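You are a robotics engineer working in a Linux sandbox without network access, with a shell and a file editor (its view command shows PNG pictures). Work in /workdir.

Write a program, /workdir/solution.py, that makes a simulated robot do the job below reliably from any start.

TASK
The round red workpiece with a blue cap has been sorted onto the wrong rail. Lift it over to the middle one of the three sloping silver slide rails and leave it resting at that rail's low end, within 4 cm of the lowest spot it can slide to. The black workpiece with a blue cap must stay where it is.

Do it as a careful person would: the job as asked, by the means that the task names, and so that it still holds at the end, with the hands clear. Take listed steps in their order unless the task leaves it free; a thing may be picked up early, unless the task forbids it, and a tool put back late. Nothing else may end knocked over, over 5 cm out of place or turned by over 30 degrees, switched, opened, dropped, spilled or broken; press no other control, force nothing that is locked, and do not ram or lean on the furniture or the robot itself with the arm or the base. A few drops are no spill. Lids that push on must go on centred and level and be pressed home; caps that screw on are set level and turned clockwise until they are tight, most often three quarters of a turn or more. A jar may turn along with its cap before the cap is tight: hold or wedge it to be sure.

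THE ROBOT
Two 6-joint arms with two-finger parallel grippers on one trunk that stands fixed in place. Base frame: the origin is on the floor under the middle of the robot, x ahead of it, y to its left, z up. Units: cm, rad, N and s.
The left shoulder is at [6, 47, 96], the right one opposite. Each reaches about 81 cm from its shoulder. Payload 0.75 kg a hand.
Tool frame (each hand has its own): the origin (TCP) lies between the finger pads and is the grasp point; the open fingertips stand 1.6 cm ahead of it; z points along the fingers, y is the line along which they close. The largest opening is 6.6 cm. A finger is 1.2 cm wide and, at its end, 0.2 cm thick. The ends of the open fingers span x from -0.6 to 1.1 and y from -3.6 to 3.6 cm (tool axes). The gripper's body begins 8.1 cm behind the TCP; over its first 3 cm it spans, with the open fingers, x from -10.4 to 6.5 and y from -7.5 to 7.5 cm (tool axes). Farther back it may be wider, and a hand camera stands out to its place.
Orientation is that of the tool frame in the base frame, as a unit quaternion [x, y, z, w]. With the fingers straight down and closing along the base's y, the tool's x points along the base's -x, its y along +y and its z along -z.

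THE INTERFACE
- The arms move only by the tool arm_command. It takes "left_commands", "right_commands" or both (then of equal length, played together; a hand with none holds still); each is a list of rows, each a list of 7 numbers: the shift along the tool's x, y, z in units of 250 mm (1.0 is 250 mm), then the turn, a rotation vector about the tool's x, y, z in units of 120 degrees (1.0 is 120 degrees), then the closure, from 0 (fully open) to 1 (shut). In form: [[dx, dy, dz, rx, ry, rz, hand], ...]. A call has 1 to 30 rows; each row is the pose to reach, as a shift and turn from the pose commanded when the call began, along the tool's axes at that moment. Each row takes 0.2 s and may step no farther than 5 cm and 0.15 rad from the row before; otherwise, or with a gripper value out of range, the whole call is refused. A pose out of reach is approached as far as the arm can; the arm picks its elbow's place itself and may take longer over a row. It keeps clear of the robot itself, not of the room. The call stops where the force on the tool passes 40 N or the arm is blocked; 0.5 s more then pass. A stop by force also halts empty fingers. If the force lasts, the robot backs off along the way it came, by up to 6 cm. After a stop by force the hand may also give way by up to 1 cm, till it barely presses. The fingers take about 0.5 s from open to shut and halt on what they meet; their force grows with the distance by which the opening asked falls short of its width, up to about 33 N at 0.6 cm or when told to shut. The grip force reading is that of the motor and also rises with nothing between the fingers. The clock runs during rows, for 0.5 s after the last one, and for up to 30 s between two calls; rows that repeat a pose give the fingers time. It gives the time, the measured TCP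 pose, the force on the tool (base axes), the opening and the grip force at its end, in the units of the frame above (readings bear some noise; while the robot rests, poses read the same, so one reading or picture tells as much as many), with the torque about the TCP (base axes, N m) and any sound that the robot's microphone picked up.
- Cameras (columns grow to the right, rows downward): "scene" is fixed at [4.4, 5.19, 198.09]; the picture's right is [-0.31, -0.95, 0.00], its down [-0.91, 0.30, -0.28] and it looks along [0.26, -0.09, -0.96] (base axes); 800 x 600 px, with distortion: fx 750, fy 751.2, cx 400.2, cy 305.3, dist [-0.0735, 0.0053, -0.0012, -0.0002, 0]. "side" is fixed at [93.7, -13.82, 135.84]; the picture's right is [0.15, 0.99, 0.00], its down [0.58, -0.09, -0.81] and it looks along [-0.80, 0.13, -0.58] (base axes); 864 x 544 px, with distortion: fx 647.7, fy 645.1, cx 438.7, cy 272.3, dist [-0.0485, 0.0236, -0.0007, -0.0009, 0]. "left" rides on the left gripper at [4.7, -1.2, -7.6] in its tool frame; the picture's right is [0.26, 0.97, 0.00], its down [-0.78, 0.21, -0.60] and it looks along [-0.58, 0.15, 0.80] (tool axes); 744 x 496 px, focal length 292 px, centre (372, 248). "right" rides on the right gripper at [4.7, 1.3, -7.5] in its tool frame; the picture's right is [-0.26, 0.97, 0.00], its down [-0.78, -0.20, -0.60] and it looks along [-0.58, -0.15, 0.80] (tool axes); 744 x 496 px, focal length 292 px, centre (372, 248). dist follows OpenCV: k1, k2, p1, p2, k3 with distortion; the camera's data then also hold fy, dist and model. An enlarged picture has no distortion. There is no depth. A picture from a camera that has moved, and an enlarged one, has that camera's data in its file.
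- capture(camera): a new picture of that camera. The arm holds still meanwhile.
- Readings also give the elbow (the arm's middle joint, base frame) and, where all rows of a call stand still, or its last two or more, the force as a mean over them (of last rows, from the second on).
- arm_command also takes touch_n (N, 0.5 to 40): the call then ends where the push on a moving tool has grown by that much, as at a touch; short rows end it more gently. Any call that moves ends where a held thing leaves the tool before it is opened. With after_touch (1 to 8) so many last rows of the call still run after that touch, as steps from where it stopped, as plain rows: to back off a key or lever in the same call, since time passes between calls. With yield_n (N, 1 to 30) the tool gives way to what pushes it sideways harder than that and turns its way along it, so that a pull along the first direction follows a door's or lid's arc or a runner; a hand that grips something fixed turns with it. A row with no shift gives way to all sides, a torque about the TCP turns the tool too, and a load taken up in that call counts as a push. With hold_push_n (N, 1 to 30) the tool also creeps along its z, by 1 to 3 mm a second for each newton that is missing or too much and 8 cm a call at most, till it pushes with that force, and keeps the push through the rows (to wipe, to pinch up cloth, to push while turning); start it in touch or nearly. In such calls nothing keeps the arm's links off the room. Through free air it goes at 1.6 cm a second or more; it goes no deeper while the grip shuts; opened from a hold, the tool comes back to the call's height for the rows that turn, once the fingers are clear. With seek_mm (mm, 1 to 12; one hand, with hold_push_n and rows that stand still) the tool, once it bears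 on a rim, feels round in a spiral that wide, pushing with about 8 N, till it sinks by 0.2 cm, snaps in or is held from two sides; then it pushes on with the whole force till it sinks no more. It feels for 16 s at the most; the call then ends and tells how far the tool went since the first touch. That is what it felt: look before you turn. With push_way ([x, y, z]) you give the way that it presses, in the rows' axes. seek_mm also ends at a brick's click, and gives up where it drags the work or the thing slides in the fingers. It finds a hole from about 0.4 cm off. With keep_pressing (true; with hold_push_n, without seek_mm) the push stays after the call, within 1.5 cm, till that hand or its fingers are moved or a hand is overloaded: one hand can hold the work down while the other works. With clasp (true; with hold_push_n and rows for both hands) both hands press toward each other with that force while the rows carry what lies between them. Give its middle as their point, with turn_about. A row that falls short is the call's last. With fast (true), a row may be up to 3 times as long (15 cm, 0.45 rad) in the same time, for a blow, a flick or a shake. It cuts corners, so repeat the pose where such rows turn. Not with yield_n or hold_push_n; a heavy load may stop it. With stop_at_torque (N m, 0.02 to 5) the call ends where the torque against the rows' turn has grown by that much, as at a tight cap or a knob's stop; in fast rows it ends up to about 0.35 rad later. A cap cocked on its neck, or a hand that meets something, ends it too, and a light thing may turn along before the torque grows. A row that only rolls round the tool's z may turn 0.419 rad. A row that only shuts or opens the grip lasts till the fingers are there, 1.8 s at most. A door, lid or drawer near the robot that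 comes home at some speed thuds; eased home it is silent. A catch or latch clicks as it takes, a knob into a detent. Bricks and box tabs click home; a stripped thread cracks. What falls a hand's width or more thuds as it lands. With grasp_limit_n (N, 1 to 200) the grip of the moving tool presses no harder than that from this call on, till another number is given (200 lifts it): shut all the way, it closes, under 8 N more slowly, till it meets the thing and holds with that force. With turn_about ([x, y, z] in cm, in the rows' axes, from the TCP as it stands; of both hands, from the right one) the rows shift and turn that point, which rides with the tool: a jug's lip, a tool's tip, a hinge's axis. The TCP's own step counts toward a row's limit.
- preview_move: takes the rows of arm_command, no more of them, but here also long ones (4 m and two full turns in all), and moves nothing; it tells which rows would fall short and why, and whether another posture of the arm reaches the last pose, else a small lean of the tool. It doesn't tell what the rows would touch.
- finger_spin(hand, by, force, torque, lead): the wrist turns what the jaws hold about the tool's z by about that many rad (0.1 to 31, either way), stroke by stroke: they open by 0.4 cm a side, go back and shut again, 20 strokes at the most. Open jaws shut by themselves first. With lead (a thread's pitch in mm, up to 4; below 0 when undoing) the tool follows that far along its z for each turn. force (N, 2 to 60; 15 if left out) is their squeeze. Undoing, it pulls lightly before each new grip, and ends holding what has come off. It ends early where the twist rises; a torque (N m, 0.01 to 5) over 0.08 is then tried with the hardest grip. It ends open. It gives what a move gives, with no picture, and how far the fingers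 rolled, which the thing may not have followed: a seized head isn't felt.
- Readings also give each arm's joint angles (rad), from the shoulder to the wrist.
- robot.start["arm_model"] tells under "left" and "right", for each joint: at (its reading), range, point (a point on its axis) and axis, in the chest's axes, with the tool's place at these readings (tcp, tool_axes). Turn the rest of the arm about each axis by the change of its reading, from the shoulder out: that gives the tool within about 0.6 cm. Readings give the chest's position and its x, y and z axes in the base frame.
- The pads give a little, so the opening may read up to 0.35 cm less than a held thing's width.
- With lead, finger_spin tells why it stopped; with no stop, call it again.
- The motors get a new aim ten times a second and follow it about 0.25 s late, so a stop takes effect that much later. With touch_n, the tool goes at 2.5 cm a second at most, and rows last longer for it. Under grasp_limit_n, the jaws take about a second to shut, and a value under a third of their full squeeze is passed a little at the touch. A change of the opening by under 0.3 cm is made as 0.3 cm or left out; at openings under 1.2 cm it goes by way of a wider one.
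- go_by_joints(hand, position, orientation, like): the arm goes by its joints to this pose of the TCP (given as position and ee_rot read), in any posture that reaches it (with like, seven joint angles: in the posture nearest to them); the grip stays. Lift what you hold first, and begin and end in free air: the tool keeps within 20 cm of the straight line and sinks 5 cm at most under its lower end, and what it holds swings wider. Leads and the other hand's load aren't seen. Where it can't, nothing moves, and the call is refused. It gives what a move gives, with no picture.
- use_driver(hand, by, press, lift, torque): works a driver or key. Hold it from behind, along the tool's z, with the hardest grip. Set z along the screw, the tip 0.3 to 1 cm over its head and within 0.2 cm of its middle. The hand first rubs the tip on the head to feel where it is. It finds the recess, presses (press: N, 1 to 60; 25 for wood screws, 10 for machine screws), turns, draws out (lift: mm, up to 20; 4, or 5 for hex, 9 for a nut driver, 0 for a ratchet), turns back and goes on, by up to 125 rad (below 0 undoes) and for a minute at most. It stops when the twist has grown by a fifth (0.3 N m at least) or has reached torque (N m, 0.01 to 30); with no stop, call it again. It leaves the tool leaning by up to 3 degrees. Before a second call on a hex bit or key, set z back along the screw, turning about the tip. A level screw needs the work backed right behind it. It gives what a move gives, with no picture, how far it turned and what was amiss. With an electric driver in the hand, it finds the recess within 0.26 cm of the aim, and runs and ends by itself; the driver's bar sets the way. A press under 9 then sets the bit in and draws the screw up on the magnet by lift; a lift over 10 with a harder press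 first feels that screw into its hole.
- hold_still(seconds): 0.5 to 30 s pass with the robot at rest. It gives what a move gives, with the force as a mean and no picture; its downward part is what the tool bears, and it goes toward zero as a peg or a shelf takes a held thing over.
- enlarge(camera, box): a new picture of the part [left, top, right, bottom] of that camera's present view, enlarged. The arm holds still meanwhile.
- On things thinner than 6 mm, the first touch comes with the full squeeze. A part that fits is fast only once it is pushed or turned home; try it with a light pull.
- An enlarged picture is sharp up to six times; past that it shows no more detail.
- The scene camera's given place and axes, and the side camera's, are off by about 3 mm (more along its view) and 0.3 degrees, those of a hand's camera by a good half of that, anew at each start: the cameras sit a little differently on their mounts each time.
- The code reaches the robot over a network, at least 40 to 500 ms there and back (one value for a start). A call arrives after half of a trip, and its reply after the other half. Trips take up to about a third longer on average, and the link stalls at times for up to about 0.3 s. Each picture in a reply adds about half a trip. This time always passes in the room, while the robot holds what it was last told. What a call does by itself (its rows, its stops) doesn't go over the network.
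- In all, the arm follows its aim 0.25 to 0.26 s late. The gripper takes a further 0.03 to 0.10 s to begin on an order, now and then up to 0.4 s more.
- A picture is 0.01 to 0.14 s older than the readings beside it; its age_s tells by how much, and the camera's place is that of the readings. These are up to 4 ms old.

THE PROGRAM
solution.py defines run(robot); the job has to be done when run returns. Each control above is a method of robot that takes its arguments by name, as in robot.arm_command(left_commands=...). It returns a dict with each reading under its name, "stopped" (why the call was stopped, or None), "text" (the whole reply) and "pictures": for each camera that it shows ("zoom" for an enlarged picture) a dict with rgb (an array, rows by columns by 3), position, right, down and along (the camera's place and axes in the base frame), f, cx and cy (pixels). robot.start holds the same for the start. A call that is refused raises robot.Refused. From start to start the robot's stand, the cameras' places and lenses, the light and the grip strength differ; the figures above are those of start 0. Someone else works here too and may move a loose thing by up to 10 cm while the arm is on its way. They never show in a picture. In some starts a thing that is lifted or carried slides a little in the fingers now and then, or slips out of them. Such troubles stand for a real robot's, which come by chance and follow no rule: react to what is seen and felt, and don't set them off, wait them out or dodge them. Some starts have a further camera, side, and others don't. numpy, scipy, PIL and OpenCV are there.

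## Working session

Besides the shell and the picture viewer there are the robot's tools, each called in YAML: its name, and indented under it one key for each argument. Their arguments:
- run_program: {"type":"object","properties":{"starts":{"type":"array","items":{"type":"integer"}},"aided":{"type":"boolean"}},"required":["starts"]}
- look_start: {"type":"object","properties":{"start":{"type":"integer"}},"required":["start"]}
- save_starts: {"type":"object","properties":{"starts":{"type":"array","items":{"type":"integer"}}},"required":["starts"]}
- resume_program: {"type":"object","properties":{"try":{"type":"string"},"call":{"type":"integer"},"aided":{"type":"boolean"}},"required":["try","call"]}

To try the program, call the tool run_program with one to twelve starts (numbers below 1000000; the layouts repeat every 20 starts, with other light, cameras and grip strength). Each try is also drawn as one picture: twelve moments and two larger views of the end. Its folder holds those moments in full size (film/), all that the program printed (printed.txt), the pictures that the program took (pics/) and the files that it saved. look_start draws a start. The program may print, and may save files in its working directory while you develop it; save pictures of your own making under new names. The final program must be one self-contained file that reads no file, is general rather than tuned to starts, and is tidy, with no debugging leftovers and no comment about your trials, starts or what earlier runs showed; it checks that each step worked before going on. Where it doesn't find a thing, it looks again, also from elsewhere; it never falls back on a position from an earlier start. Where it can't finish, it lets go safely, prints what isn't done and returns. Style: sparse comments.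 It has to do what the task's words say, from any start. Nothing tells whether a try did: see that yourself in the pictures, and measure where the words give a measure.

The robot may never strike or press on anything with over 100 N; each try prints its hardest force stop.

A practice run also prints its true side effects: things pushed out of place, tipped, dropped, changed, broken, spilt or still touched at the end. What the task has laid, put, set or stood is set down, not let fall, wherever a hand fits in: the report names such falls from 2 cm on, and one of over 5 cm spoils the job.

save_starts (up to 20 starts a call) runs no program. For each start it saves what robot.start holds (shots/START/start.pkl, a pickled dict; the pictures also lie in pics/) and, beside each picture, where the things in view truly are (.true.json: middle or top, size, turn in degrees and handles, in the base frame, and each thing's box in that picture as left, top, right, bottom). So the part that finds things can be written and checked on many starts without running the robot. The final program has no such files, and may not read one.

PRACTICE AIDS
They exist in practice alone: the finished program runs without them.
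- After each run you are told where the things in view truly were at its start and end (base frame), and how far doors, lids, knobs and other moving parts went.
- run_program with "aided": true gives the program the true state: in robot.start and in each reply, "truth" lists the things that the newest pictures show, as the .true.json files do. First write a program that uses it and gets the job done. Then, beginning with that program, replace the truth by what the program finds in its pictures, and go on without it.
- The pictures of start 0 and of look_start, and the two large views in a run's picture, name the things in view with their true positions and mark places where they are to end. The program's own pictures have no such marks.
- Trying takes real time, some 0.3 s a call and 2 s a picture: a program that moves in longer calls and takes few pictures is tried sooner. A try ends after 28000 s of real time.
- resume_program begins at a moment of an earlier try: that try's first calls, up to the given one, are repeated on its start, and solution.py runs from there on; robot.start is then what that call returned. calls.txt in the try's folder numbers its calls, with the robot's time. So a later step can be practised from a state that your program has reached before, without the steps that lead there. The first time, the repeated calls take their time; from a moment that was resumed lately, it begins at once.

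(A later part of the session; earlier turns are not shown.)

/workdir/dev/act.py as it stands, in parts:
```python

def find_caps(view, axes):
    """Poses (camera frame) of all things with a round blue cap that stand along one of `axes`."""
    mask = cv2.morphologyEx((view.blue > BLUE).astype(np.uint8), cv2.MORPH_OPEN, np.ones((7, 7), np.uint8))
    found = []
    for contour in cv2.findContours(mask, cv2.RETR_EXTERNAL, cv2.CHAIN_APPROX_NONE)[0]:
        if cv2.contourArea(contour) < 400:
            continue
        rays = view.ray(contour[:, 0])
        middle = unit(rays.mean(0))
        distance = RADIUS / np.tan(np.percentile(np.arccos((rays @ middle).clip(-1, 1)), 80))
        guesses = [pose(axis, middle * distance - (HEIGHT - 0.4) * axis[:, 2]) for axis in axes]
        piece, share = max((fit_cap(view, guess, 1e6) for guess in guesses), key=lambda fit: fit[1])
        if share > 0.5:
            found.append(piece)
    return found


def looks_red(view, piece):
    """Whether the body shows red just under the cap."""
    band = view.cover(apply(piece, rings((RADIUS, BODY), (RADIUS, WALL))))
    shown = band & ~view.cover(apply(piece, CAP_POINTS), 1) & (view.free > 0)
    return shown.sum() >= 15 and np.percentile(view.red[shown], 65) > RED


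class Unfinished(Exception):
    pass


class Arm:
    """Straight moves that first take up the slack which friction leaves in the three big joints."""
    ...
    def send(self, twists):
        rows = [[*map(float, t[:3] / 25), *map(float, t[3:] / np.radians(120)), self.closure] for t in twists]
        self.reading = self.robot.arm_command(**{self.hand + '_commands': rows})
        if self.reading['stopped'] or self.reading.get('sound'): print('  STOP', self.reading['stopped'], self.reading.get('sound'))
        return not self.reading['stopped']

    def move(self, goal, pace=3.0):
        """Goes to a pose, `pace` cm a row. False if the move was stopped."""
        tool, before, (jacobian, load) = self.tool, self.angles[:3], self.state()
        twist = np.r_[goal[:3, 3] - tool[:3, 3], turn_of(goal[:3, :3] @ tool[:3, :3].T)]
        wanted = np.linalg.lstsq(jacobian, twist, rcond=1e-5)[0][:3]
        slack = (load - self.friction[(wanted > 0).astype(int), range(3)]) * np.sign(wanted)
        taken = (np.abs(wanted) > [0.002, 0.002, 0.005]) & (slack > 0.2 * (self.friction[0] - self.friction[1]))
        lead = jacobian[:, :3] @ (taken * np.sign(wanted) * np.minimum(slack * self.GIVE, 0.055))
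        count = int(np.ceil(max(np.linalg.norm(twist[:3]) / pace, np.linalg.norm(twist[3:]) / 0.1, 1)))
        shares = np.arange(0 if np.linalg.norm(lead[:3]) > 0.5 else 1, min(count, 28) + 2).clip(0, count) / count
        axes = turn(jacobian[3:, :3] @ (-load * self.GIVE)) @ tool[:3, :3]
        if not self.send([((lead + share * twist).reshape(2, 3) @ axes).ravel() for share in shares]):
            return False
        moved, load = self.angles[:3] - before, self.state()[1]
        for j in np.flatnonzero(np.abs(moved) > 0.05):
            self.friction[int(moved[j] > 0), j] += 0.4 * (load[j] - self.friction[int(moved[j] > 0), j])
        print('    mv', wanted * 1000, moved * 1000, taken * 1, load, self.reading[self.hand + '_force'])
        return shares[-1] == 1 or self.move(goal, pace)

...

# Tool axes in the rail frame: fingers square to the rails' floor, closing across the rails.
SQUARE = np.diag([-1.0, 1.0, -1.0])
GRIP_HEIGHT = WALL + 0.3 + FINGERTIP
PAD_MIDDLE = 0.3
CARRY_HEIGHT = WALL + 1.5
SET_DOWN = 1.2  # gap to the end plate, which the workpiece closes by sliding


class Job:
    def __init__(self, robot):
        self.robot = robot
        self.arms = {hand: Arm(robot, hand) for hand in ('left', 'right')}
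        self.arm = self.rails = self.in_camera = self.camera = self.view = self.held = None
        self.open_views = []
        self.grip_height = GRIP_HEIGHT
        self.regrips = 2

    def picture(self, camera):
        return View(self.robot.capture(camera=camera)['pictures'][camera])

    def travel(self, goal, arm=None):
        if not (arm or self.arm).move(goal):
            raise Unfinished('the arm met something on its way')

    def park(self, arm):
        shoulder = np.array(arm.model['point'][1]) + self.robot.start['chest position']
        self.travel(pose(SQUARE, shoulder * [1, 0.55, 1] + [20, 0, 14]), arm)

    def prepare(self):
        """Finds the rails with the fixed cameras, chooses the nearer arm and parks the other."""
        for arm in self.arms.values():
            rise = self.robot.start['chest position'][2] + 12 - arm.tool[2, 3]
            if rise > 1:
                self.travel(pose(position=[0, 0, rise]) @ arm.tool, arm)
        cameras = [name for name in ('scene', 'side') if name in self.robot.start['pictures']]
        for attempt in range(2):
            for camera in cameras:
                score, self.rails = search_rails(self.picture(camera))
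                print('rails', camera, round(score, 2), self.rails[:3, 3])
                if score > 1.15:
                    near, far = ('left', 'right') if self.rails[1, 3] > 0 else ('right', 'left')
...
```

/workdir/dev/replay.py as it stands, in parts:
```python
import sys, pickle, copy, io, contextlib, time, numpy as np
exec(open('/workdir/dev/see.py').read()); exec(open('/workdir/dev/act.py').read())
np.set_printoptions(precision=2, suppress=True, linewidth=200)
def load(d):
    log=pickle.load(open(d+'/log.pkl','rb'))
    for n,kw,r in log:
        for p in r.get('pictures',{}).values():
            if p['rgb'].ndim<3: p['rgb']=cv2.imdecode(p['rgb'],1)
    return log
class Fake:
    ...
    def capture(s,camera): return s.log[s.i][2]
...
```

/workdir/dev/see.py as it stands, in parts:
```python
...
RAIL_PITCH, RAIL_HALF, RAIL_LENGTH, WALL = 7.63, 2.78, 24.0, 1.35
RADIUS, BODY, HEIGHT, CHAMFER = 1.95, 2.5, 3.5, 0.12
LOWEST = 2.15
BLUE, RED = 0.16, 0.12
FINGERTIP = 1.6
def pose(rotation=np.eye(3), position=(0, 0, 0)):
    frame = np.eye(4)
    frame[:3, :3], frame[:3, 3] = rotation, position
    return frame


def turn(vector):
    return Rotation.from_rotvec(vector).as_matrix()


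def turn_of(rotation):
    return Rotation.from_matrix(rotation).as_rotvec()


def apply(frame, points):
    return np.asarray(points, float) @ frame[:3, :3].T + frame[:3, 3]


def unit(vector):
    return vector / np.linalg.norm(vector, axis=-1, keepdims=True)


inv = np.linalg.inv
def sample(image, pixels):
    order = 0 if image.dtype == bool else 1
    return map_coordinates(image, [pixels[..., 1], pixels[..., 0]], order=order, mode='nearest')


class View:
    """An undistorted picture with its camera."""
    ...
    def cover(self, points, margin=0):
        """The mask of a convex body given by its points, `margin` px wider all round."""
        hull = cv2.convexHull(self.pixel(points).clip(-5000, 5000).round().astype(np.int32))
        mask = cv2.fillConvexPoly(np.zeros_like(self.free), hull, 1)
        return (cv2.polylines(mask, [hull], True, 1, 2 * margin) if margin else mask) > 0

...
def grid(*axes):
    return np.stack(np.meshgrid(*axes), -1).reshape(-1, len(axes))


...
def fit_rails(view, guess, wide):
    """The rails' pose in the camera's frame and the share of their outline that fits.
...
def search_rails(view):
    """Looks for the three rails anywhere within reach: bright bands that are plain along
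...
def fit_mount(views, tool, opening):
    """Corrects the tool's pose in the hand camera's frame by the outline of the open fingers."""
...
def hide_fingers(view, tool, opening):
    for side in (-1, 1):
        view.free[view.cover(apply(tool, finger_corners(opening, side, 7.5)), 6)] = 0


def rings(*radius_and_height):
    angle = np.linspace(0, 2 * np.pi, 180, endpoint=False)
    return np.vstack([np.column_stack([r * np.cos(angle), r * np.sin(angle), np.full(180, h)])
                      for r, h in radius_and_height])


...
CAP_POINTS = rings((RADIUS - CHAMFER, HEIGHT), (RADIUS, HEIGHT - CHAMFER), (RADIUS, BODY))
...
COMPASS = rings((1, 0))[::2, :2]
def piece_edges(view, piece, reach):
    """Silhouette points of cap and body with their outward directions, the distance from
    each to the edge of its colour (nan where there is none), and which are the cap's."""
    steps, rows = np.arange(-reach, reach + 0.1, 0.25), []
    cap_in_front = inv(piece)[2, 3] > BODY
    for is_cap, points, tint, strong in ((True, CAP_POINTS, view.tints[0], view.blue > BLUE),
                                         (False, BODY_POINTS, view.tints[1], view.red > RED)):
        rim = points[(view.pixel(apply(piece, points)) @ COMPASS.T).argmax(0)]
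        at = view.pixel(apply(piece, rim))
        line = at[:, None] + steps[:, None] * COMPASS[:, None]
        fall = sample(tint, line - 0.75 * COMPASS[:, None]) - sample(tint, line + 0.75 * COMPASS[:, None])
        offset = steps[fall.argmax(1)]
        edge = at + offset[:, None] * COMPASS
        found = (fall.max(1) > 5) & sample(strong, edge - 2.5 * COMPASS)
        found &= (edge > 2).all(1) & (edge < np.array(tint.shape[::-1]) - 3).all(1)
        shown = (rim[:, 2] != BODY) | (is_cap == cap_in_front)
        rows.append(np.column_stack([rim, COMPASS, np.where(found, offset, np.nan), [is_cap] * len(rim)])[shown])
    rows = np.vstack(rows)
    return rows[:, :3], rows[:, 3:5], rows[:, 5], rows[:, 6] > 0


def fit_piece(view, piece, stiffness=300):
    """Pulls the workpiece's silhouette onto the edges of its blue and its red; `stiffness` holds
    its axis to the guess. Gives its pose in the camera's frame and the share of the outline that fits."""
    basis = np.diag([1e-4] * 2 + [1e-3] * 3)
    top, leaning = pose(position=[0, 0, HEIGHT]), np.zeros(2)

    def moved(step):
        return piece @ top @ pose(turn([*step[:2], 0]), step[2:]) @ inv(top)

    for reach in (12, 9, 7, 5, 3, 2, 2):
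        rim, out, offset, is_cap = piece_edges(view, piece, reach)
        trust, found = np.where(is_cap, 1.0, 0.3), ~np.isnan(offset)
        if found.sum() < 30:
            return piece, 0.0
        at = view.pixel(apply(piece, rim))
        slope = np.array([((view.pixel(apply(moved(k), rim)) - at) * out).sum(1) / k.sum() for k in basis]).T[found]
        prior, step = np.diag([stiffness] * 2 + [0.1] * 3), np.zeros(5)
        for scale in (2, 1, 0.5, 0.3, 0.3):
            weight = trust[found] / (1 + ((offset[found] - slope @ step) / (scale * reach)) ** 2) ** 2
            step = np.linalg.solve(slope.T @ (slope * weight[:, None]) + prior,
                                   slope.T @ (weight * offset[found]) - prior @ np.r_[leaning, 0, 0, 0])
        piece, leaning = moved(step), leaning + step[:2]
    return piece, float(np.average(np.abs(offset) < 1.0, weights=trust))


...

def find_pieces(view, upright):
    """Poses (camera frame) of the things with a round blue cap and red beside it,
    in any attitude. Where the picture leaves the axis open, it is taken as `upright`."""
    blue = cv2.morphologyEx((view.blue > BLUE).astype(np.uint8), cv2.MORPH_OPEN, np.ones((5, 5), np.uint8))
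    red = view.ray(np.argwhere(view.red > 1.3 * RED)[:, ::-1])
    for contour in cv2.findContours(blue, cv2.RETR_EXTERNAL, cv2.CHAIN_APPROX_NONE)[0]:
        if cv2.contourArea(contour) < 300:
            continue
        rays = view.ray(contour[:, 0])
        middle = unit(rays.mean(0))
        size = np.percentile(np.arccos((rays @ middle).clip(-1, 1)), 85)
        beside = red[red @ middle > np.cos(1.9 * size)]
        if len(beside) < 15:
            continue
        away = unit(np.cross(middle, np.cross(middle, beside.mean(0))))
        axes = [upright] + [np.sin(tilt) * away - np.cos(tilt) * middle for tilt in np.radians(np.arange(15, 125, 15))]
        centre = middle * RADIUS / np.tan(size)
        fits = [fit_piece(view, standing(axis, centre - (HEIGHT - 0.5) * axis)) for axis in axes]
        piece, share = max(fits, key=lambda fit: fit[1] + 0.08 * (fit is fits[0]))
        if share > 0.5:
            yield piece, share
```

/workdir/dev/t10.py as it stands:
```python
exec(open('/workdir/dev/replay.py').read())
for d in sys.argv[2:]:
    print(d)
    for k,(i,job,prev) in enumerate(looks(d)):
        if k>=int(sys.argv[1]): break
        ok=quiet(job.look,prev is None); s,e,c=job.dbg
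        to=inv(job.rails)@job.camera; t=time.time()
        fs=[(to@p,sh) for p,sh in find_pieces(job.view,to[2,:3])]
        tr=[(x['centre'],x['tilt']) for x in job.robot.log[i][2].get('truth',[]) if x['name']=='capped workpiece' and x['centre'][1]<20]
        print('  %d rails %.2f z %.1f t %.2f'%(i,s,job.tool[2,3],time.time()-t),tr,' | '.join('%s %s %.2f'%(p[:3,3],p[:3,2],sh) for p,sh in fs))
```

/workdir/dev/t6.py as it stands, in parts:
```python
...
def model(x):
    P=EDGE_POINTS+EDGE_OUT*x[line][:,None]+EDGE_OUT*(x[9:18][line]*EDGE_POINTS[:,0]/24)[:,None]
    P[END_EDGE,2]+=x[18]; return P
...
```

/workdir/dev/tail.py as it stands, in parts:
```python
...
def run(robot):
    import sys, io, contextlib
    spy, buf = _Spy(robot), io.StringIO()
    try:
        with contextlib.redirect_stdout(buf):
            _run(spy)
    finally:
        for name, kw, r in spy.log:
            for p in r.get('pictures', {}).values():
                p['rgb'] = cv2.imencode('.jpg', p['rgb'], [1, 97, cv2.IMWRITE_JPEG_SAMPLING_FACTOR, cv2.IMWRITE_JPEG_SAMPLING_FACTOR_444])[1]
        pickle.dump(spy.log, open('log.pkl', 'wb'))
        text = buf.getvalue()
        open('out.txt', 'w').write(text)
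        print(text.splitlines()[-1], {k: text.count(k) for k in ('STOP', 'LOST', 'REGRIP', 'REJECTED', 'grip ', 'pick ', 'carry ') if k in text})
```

```bash
cd /workdir; python3 - <<'E'
s=open('dev/see.py').read()
s=s.replace("""        found = (fall.max(1) > 5) & sample(strong, edge - 2.5 * COMPASS)
        found &= (edge > 2).all(1) & (edge < np.array(tint.shape[::-1]) - 3).all(1)
        shown = (rim[:, 2] != BODY) | (is_cap == cap_in_front)
""","""        found = (fall.max(1) > 5) & sample(strong, edge - 2.5 * COMPASS)
        shown = ((rim[:, 2] != BODY) | (is_cap == cap_in_front)) & sample(view.free > 0, at)
""")
s=s.replace("""    return piece, float(np.average(np.abs(offset) < 1.0, weights=trust))
""","""    return piece, float(trust[np.abs(offset) < 1.0].sum() / max(trust.sum(), 60))
""")
s=s.replace('''def find_pieces(view, upright):''','''def looks_red(view, piece):
    """Whether the body shows red next to the cap."""
    band = view.cover(apply(piece, rings((RADIUS, BODY), (RADIUS, WALL))))
    shown = band & ~view.cover(apply(piece, CAP_POINTS), 1) & (view.free > 0)
    return shown.sum() >= 15 and np.percentile(view.red[shown], 65) > RED


def find_pieces(view, upright):''')
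s=s.replace("""        if share > 0.5:
            yield piece, share""","""        if share > 0.5 and looks_red(view, piece):
            yield piece, share""")
open('dev/see.py','w').write(s)
a=open('dev/act.py').read()
i=a.index('def find_caps'); j=a.index('class Unfinished')
a=a[:i]+a[j:]
open('dev/act.py','w').write(a)
E
python3 dev/t10.py 6 runs/009_start{6,7,8,11,17} 2>&1 | cut -c1-200
```

```text
runs/009_start6
  5 rails 0.86 z 24.4 t 0.28 [([37.8, -0.6, 81.3], 21)] [ 2.27  7.58 -0.08] [-0.01  0.01  1.  ] 0.96
  7 rails 0.90 z 15.3 t 0.10 [([37.8, -0.6, 81.3], 21)] [2.29 7.58 0.06] [-0.05 -0.01  1.  ] 0.80
  9 rails 0.93 z 10.3 t 0.25 [([37.8, -0.6, 81.3], 21)] [ 2.32  7.74 -0.05] [-0.04 -0.05  1.  ] 0.73
  11 rails 0.92 z 5.9 t 0.12 [([37.8, -0.6, 81.3], 21)] [ 2.36  7.61 -0.03] [-0.07  0.01  1.  ] 0.91
  13 rails 0.90 z 3.8 t 0.13 [([37.8, -0.6, 81.3], 21)] [ 2.11  7.68 -0.04] [ 0.02 -0.01  1.  ] 0.80
  15 rails 0.91 z 3.3 t 0.13 [([37.8, -0.6, 81.3], 21)] [ 2.2   7.67 -0.07] [-0.01 -0.01  1.  ] 0.86
runs/009_start7
  5 rails 0.85 z 22.8 t 0.24 [([47.8, -0.6, 81.3], 21)] [ 2.24  7.59 -0.03] [-0.01  0.    1.  ] 0.96
  7 rails 0.85 z 16.2 t 0.11 [([47.8, -0.6, 81.3], 21)] [ 2.28  7.57 -0.08] [-0.04  0.    1.  ] 0.85
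  9 rails 0.91 z 10.6 t 0.18 [([47.8, -0.6, 81.3], 21)] [ 2.31  7.61 -0.09] [-0.03  0.    1.  ] 0.81
  11 rails 0.89 z 6.1 t 0.12 [([47.8, -0.6, 81.3], 21)] [ 2.36  7.58 -0.03] [-0.08  0.02  1.  ] 0.87
  13 rails 0.88 z 4.1 t 0.11 [([47.8, -0.6, 81.3], 21)] [ 2.48  7.56 -0.13] [-0.11  0.02  0.99] 0.71
  15 rails 0.82 z 3.3 t 0.11 [([47.8, -0.6, 81.3], 21)] [ 2.59  7.66 -0.09] [-0.02 -0.01  1.  ] 0.76
runs/009_start8
  5 rails 0.80 z 22.8 t 0.23 [([42.8, -0.6, 81.3], 21)] [2.24 7.57 0.09] [-0.02  0.    1.  ] 0.97
  7 rails 0.87 z 15.1 t 0.09 [([42.8, -0.6, 81.3], 21)] [2.31 7.54 0.08] [-0.06  0.    1.  ] 0.90
  9 rails 0.90 z 10.8 t 0.24 [([42.8, -0.6, 81.3], 21)] [ 2.32  7.69 -0.06] [-0.04 -0.03  1.  ] 0.78
  11 rails 0.90 z 6.0 t 0.11 [([42.8, -0.6, 81.3], 21)] [ 2.41  7.57 -0.03] [-0.09  0.02  1.  ] 0.89
  13 rails 0.89 z 4.1 t 0.11 [([42.8, -0.6, 81.3], 21)] [2.11 7.71 0.  ] [ 0.01 -0.02  1.  ] 0.82
  15 rails 0.85 z 3.1 t 0.12 [([42.8, -0.6, 81.3], 21)] [ 2.15  7.66 -0.03] [-0.   -0.01  1.  ] 0.84
runs/009_start11
  6 rails 0.77 z 23.0 t 0.19 [([42.8, -0.6, 81.3], 21)] [ 2.37  7.64 -0.34] [-0.02 -0.    1.  ] 0.97
  8 rails 0.82 z 15.1 t 0.10 [([42.8, -0.6, 81.3], 21)] [ 2.39  7.56 -0.18] [-0.04  0.01  1.  ] 0.78
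  10 rails 0.88 z 10.7 t 0.24 [([42.8, -0.6, 81.3], 21)] [ 2.35  7.72 -0.03] [-0.04 -0.05  1.  ] 0.81
  12 rails 0.88 z 6.2 t 0.16 [([42.8, -0.6, 81.3], 21)] [2.34 7.54 0.01] [-0.07  0.03  1.  ] 0.86
  14 rails 0.88 z 4.1 t 0.12 [([42.8, -0.6, 81.3], 21)] [ 2.44  7.55 -0.11] [-0.09  0.03  1.  ] 0.80
  16 rails 0.86 z 3.2 t 0.12 [([42.8, -0.6, 81.3], 21)] [ 2.2   7.63 -0.07] [-0.01  0.    1.  ] 0.81
runs/009_start17
  6 rails 0.82 z 26.3 t 0.18 [([42.8, -0.6, 81.3], 21)] [ 2.25  7.54 -0.03] [-0.01  0.02  1.  ] 0.96
  8 rails 0.92 z 14.7 t 0.10 [([42.8, -0.6, 81.3], 21)] [2.27 7.56 0.01] [-0.04 -0.    1.  ] 0.90
  10 rails 0.92 z 9.6 t 0.22 [([42.8, -0.6, 81.3], 21)] [2.3  7.72 0.01] [-0.04 -0.03  1.  ] 0.86
  12 rails 0.90 z 5.0 t 0.12 [([42.8, -0.6, 81.3], 21)] [2.17 7.67 0.01] [-0.01 -0.    1.  ] 0.77
  14 rails 0.88 z 3.3 t 0.12 [([42.8, -0.6, 81.3], 21)] [ 2.3   7.6  -0.09] [-0.05  0.01  1.  ] 0.77
  16 rails 0.85 z 3.1 t 0.09 [([42.6, -0.8, 81.6], 21)] [2.28 7.47 0.24] [-0.04  0.    1.  ] 0.78
```

```bash
cd /workdir; cp dev/act.py dev/act_v2.py; python3 - <<'E'
a=open('dev/act.py').read()
i=a.index('# Tool axes in the rail frame')
head=a[:i]
head=head.replace("""self.reading.get('sound'))
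""","""self.reading.get('sound'))  # dbg
""").replace("""self.reading[self.hand + '_force'])
        return shares""","""self.reading[self.hand + '_force'])  # dbg
        return shares""")
body='''# Tool axes in the rail frame: fingers square to the rails' floor, closing across the rails.
SQUARE = np.diag([-1.0, 1.0, -1.0])
TIPS = grid([-0.6, 1.1], [-3.6, 3.6], [FINGERTIP])
PAD = np.array([0.3, 0, 1.05])  # where the pads take the workpiece's axis, tool frame
CARRY_HEIGHT = WALL + 1.5
WIDE_OPEN = 6.3
FOOT, TOP = rings((RADIUS, 0)), rings((RADIUS, HEIGHT))
SURVEY_SPOTS = ((-3.5, 4, 12), (-3.5, -4, 12), (-8, 2, 16), (6, 4, 15), (-6, 12, 16))


def headroom(tool):
    """How far the open fingertips stand above the rails' walls."""
    x, y, z = apply(tool, TIPS).T
    over = (x > -0.8) & (np.abs(y) < RAIL_PITCH + RAIL_HALF + 0.8)
    return z[over].min(initial=50) - WALL


def extent(piece):
    """The workpiece's front edge once it stands flat, its middle across the rails and its lowest point."""
    foot, top = apply(piece, FOOT), apply(piece, TOP)
    both = np.vstack([foot, top])
    return np.array([min(both[:, 0].min(), foot[:, 0].max() - 2 * RADIUS), both[:, 1].mean(), both[:, 2].min()])


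def nearest_lane(y):
    return RAIL_PITCH * np.clip(round(y / RAIL_PITCH), -1, 1)


def grip_pose(piece, axes, margin):
    grip = pose(axes, apply(piece, [0, 0, 2.1]) - axes @ PAD)
    return grip @ pose(position=[0, 0, min(headroom(grip) - margin, 0)])


def grip_axes(piece):
    """Tool axes that close across the workpiece's axis: turned little, with a deep grip
    and with the cap not pointing to the low end, from where it could not be stood up."""
    axis, options = piece[:3, 2], []
    for yaw in np.radians([0, 30, -30, 60, -60, 90, -90]):
        closing = turn([0, 0, yaw])[:, 1]
        if abs(closing @ axis) > 0.8:
            continue
        if abs(closing @ axis) > 0.17:
            closing = unit(closing - (closing @ axis) * axis)
        down = unit(closing[2] * closing - [0, 0, 1])
        axes = np.column_stack([np.cross(closing, down), closing, down])
        cost = grip_pose(piece, axes, 0.3)[2, 3] + 0.5 * np.linalg.norm(turn_of(axes @ SQUARE))
        options.append((cost + max(axes[:, 0] @ axis, 0), axes))
    return min(options, key=lambda option: option[0])[1]


class Job:
    """Poses are in the rail frame unless named otherwise; `rails` ties it to the arm's readings."""

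    def __init__(self, robot):
        self.robot = robot
        self.arms = {hand: Arm(robot, hand) for hand in ('left', 'right')}
        self.arm = self.rails = self.in_camera = self.view = self.held = None
        self.open_views = []
        self.margin = 0.3
        self.regrips = 2

    @property
    def tool(self):
        return inv(self.rails) @ self.arm.tool

    def picture(self, camera):
        return self.robot.capture(camera=camera)['pictures'][camera]

    def travel(self, goal, arm=None):
        if not (arm or self.arm).move(goal):
            raise Unfinished('the arm met something on its way')

    def withdraw(self, height):
        for _ in range(3):
            rise = height - self.tool[2, 3]
            if rise < 0.5 or self.arm.move(self.arm.tool @ pose(position=[0, 0, -rise])):
                return
        raise Unfinished('the hand could not draw back')

    def park(self, arm):
        shoulder = np.array(arm.model['point'][1]) + self.robot.start['chest position']
        self.travel(pose(SQUARE, shoulder * [1, 0.55, 1] + [20, 0, 14]), arm)

    def prepare(self):
        """Finds the rails with the fixed cameras, chooses the nearer arm and parks the other."""
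        for arm in self.arms.values():
            rise = self.robot.start['chest position'][2] + 12 - arm.tool[2, 3]
            if rise > 1:
                self.travel(pose(position=[0, 0, rise]) @ arm.tool, arm)
        cameras = [name for name in ('scene', 'side') if name in self.robot.start['pictures']]
        for _ in range(2):
            for camera in cameras:
                score, self.rails = search_rails(View(self.picture(camera)))
                print('rails', camera, round(score, 2), self.rails[:3, 3])  # dbg
                if score > 1.15:
                    near, far = ('left', 'right') if self.rails[1, 3] > 0 else ('right', 'left')
                    self.arm = self.arms[near]
                    self.park(self.arms[far])
                    return
            for arm in self.arms.values():
                self.park(arm)
        raise Unfinished('the slide rails were not found')

    def look(self, leeway=2.5):
        """Takes a hand picture and corrects the rails' pose by up to `leeway` cm. False if they did not show."""
        arm = self.arm
        picture = self.picture(arm.hand)
        if arm.opening > WIDE_OPEN and len(self.open_views) < 4:
            self.open_views.append(View(picture))
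            nominal = inv(View(self.robot.start['pictures'][arm.hand]).frame) @ Arm(self.robot, arm.hand).tool
            self.in_camera = fit_mount(self.open_views, nominal, arm.opening)
        self.view = View(picture)
        hide_fingers(self.view, self.in_camera, arm.opening)
        guess, best, best_share = self.in_camera @ inv(self.tool), None, 0.5
        for wide in (False, True):
            rails, share, _ = fit_rails(self.view, guess, wide)
            change = inv(guess) @ rails; self.dbg = share, _, change  # dbg
            print('  look wide %d share %.2f ends %d' % (wide, share, _), 'change', change[:3, 3], np.degrees(turn_of(change[:3, :3])), 'tool', (inv(rails) @ self.in_camera)[:3, 3], np.degrees(turn_of((inv(rails) @ self.in_camera)[:3, :3] @ SQUARE)))  # dbg
            if share > best_share and np.linalg.norm(rails[:3, 3] - guess[:3, 3]) < leeway:
                best, best_share = rails, share
            if best_share > 0.72 and leeway < 3:
                break
        if best is not None:
            self.rails = arm.tool @ inv(self.in_camera) @ best
        else: print('  LOOK REJECTED')  # dbg
        return best is not None

    def locate(self, last=None):
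        """The red workpiece's pose in the last picture, or None. Its red is hard to
        tell from above, so it is followed by its outline from its `last` pose."""
        camera = self.tool @ inv(self.in_camera)
        fits = [] if last is None else [fit_piece(self.view, inv(camera) @ last)]
        if not fits or fits[0][1] < 0.7:
            fits += find_pieces(self.view, camera[2, :3])
        fits = [(camera @ piece, share) for piece, share in fits if share > 0.5]
        for piece, share in fits: print('  piece', piece[:3, 3], piece[:3, 2], round(share, 2))  # dbg
        fits = [fit for fit in fits if np.linalg.norm(fit[0][:3, 3]) < 28 and fit[0][2, 3] < 6]
        return max(fits, key=lambda fit: fit[1])[0] if fits else None

    def find_rails(self):
        for y in (0, 5, -5):
            self.travel(self.rails @ pose(SQUARE, [LOWEST, y, 24]))
            if self.look(leeway=6.5):
                return
        raise Unfinished('the hand camera did not find the slide rails')

    def survey(self):
        """Looks from one place after another until the rails and the red workpiece show."""
        for spot in SURVEY_SPOTS:
            self.travel(self.rails @ pose(SQUARE, spot))
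            piece = self.locate() if self.look() else None
            if piece is not None:
                return piece
        raise Unfinished('the red workpiece was not found')

    def pick(self, piece):
        """Comes down on the workpiece in ever shorter steps and grips it. False if that failed."""
        axes, height = grip_axes(piece), 7.0
        for _ in range(14):
            above = grip_pose(piece, axes, self.margin) @ pose(position=[0, 0, -height])
            if not self.arm.move(self.rails @ above, 0.5 + height / 2):
                return False
            self.look()
            piece = self.locate(piece)
            if piece is None:
                return False
            x, y, z = (inv(grip_pose(piece, axes, self.margin)) @ self.tool)[:3, 3]
            aside = max(abs(x), abs(y)) / 0.45
            print('pick', round(height, 2), np.array([x, y, -z]))  # dbg
            if aside < 1 and -0.28 < z < 0.17:
                break
            if aside > 2 - 0.3 * z:
                height = max(-z, 3.0)
            elif z > -0.28:
                height = 1.5
            else:
                height = max(-0.45 * z - 0.45, 0.0)
        else:
            return False
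        self.held = inv(self.tool) @ piece
        self.arm.grip(1.0)
        print('grip', self.arm.opening, self.arm.reading['right_finger_force'])  # dbg
        if self.arm.opening > 2 * RADIUS + 0.6:  # the fingertips caught the walls
            self.margin += 0.15
        return self.holding()

    def holding(self):
        return self.arm.closure == 1 and abs(self.arm.opening - 2 * RADIUS) < 0.6

    def inspect(self):
        """Looks how the held workpiece sits in the fingers, where it may have sunk or swung."""
        self.look()
        guesses = [self.held] + [pose(turn([0, swing, 0]), PAD + [0, 0, sink]) @ pose(position=-PAD) @ self.held
                                 for sink in (0, 0.8) for swing in (-0.4, 0, 0.4)]
        best_share = 0.5
        for guess in guesses:
            piece, share = fit_piece(self.view, self.in_camera @ guess)
            if share > best_share:
                self.held, best_share = inv(self.in_camera) @ piece, share
            if share > 0.7:
                break
        print('  held', self.held[:3, 3], self.held[:3, 2], round(best_share, 2), self.arm.opening)  # dbg

    def level_axes(self):
        """Tool axes that bring the held workpiece's foot as flat to the floor as the arm may lean."""
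        x, _, z = SQUARE @ self.held[:3, 2]
        tilt = np.arctan2(x, z)
        return turn([0, -np.clip(tilt, -0.2, 0.5) * (abs(tilt) > 0.2), 0]) @ SQUARE

    def bring(self, axes, place):
        """Moves the held workpiece so that its `extent` is `place`, the fingertips staying above the walls."""
        goal = pose(axes, place - extent(pose(axes) @ self.held))
        goal[2, 3] -= min(headroom(goal) - 0.15, 0)
        return self.arm.move(self.rails @ goal, 0.4 + 0.6 * max(place[2], 0))

    def carry(self):
        """Takes the held workpiece over to the middle rail and lowers it to the floor, just short
        of the end plate. If it sags in the fingers before the crossing, it is put back for a new grip."""
        lane, last = 0.0, np.inf
        for _ in range(16):
            self.inspect()
            front, y, low = extent(self.tool @ self.held)
            sagged = apply(self.held, [0, 0, HEIGHT])[2] > 0.9 and self.held[2, 2] < -0.6
            if sagged and self.regrips and lane == 0 and abs(y) > RAIL_PITCH - 1:
                lane, self.regrips = nearest_lane(y), self.regrips - 1
                print('REGRIP')  # dbg
            axes = self.level_axes()
            aligned = (abs(y - lane) < (1.0 if low < WALL - 0.4 else 0.3 + 0.35 * max(low - WALL, 0))
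                       and 0.2 < front < 2.3 + 0.4 * low and np.linalg.norm(turn_of(axes.T @ self.tool[:3, :3])) < 0.3)
            print('carry low %.2f y %.2f front %.2f room %.2f' % (low, y, front, headroom(self.tool)), aligned)  # dbg
            if not aligned and low < WALL + 0.6:
                axes, place = self.tool[:3, :3], [front + np.clip(2 - front, 0, 2) * (front > -2), y, CARRY_HEIGHT]
            elif not aligned:
                place = [2, lane, CARRY_HEIGHT]
            elif low < 0.2 or headroom(self.tool) < 0.25 or last - 0.08 < low < 0.6:
                return
            else:
                height = WALL + 0.4 if low > WALL + 0.9 else max(0.45 * low - 0.35, -0.08)
                place = [1.1 + 0.3 * height, lane, height]
            last = low
            if not self.bring(axes, place):
                self.withdraw(self.tool[2, 3] + 1.5)
            if not self.holding():
                print('LOST', self.arm.opening)  # dbg
                return
        self.put_down()

    def put_down(self):
        """Lowers the held workpiece into the nearest rail without looking."""
        lane = nearest_lane(extent(self.tool @ self.held)[1])
        for height in (CARRY_HEIGHT, 0.3):
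            self.bring(self.level_axes(), [2, lane, height])

    def release(self):
        """Opens the fingers and draws back; between the walls they open only part of the way at first."""
        if headroom(self.tool) > 0.1:
            self.arm.grip(0.0)
        if self.arm.opening < WIDE_OPEN:
            print('NARROW', self.arm.opening, headroom(self.tool))  # dbg
            self.arm.grip(0.3)
            self.withdraw(self.tool[2, 3] + 1.5)
            self.arm.grip(0.0)
        self.withdraw(10)

    def sort(self):
        self.prepare()
        self.find_rails()
        for attempts_left in range(8, -1, -1):
            piece = self.survey()
            front, y, low = extent(piece)
            if -0.7 < front < 2.5 and abs(y) < 1.2 and abs(low) < 0.8 and piece[2, 2] > 0.97:
                return
            if attempts_left:
                if self.pick(piece):
                    self.carry()
                self.release()
        raise Unfinished('the red workpiece does not stand at the low end of the middle rail')

    def clear_hand(self):
        if self.in_camera is not None:
            if self.holding():
                self.put_down()
            self.release()
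            self.withdraw(22)


def run(robot):
    job = Job(robot)
    try:
        job.sort()
        print('The red workpiece rests at the low end of the middle rail.')
    except (Unfinished, robot.Refused) as reason:
        print(f'Not done: {reason}.')
    try:
        job.clear_hand()
    except (Unfinished, robot.Refused) as reason:
        print(f'The hand is not clear: {reason}.')
'''
open('dev/act.py','w').write(head+body)
E
sed -i 's/^echo//' dev/build.sh; cat > dev/build.sh <<'E'
#!/bin/bash
cd /workdir; cat dev/see.py dev/act.py ${@:-dev/tail.py} > solution.py; python3 -m py_compile solution.py && echo built
E
python3 - <<'E'
s=open('/workdir/dev/tail.py').read()
s=s.replace("'REJECTED', ","'REJECTED', 'NARROW', ").replace("print(text.splitlines()[-1],","print([l for l in text.splitlines() if l.startswith(('Not', 'The'))][0][:60],")
open('/workdir/dev/tail.py','w').write(s)
E
head -8 dev/act.py; dev/build.sh
python3 - <<'E'
import pickle
d=pickle.load(open('/workdir/shots/0/start.pkl','rb'))
print(d['arm_model']['right']['range'])
E
```

```text
class Unfinished(Exception):
    pass


class Arm:
    """Straight moves that first take up the slack which friction leaves in the three big joints."""
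built
[[-3.05433, 3.05433], [-1.81514, 1.22173], [0.0, 0.0], [0.03491, 3.10669], [-3.05433, 3.05433], [-1.8326, 2.19911], [-3.05433, 3.05433]]
```

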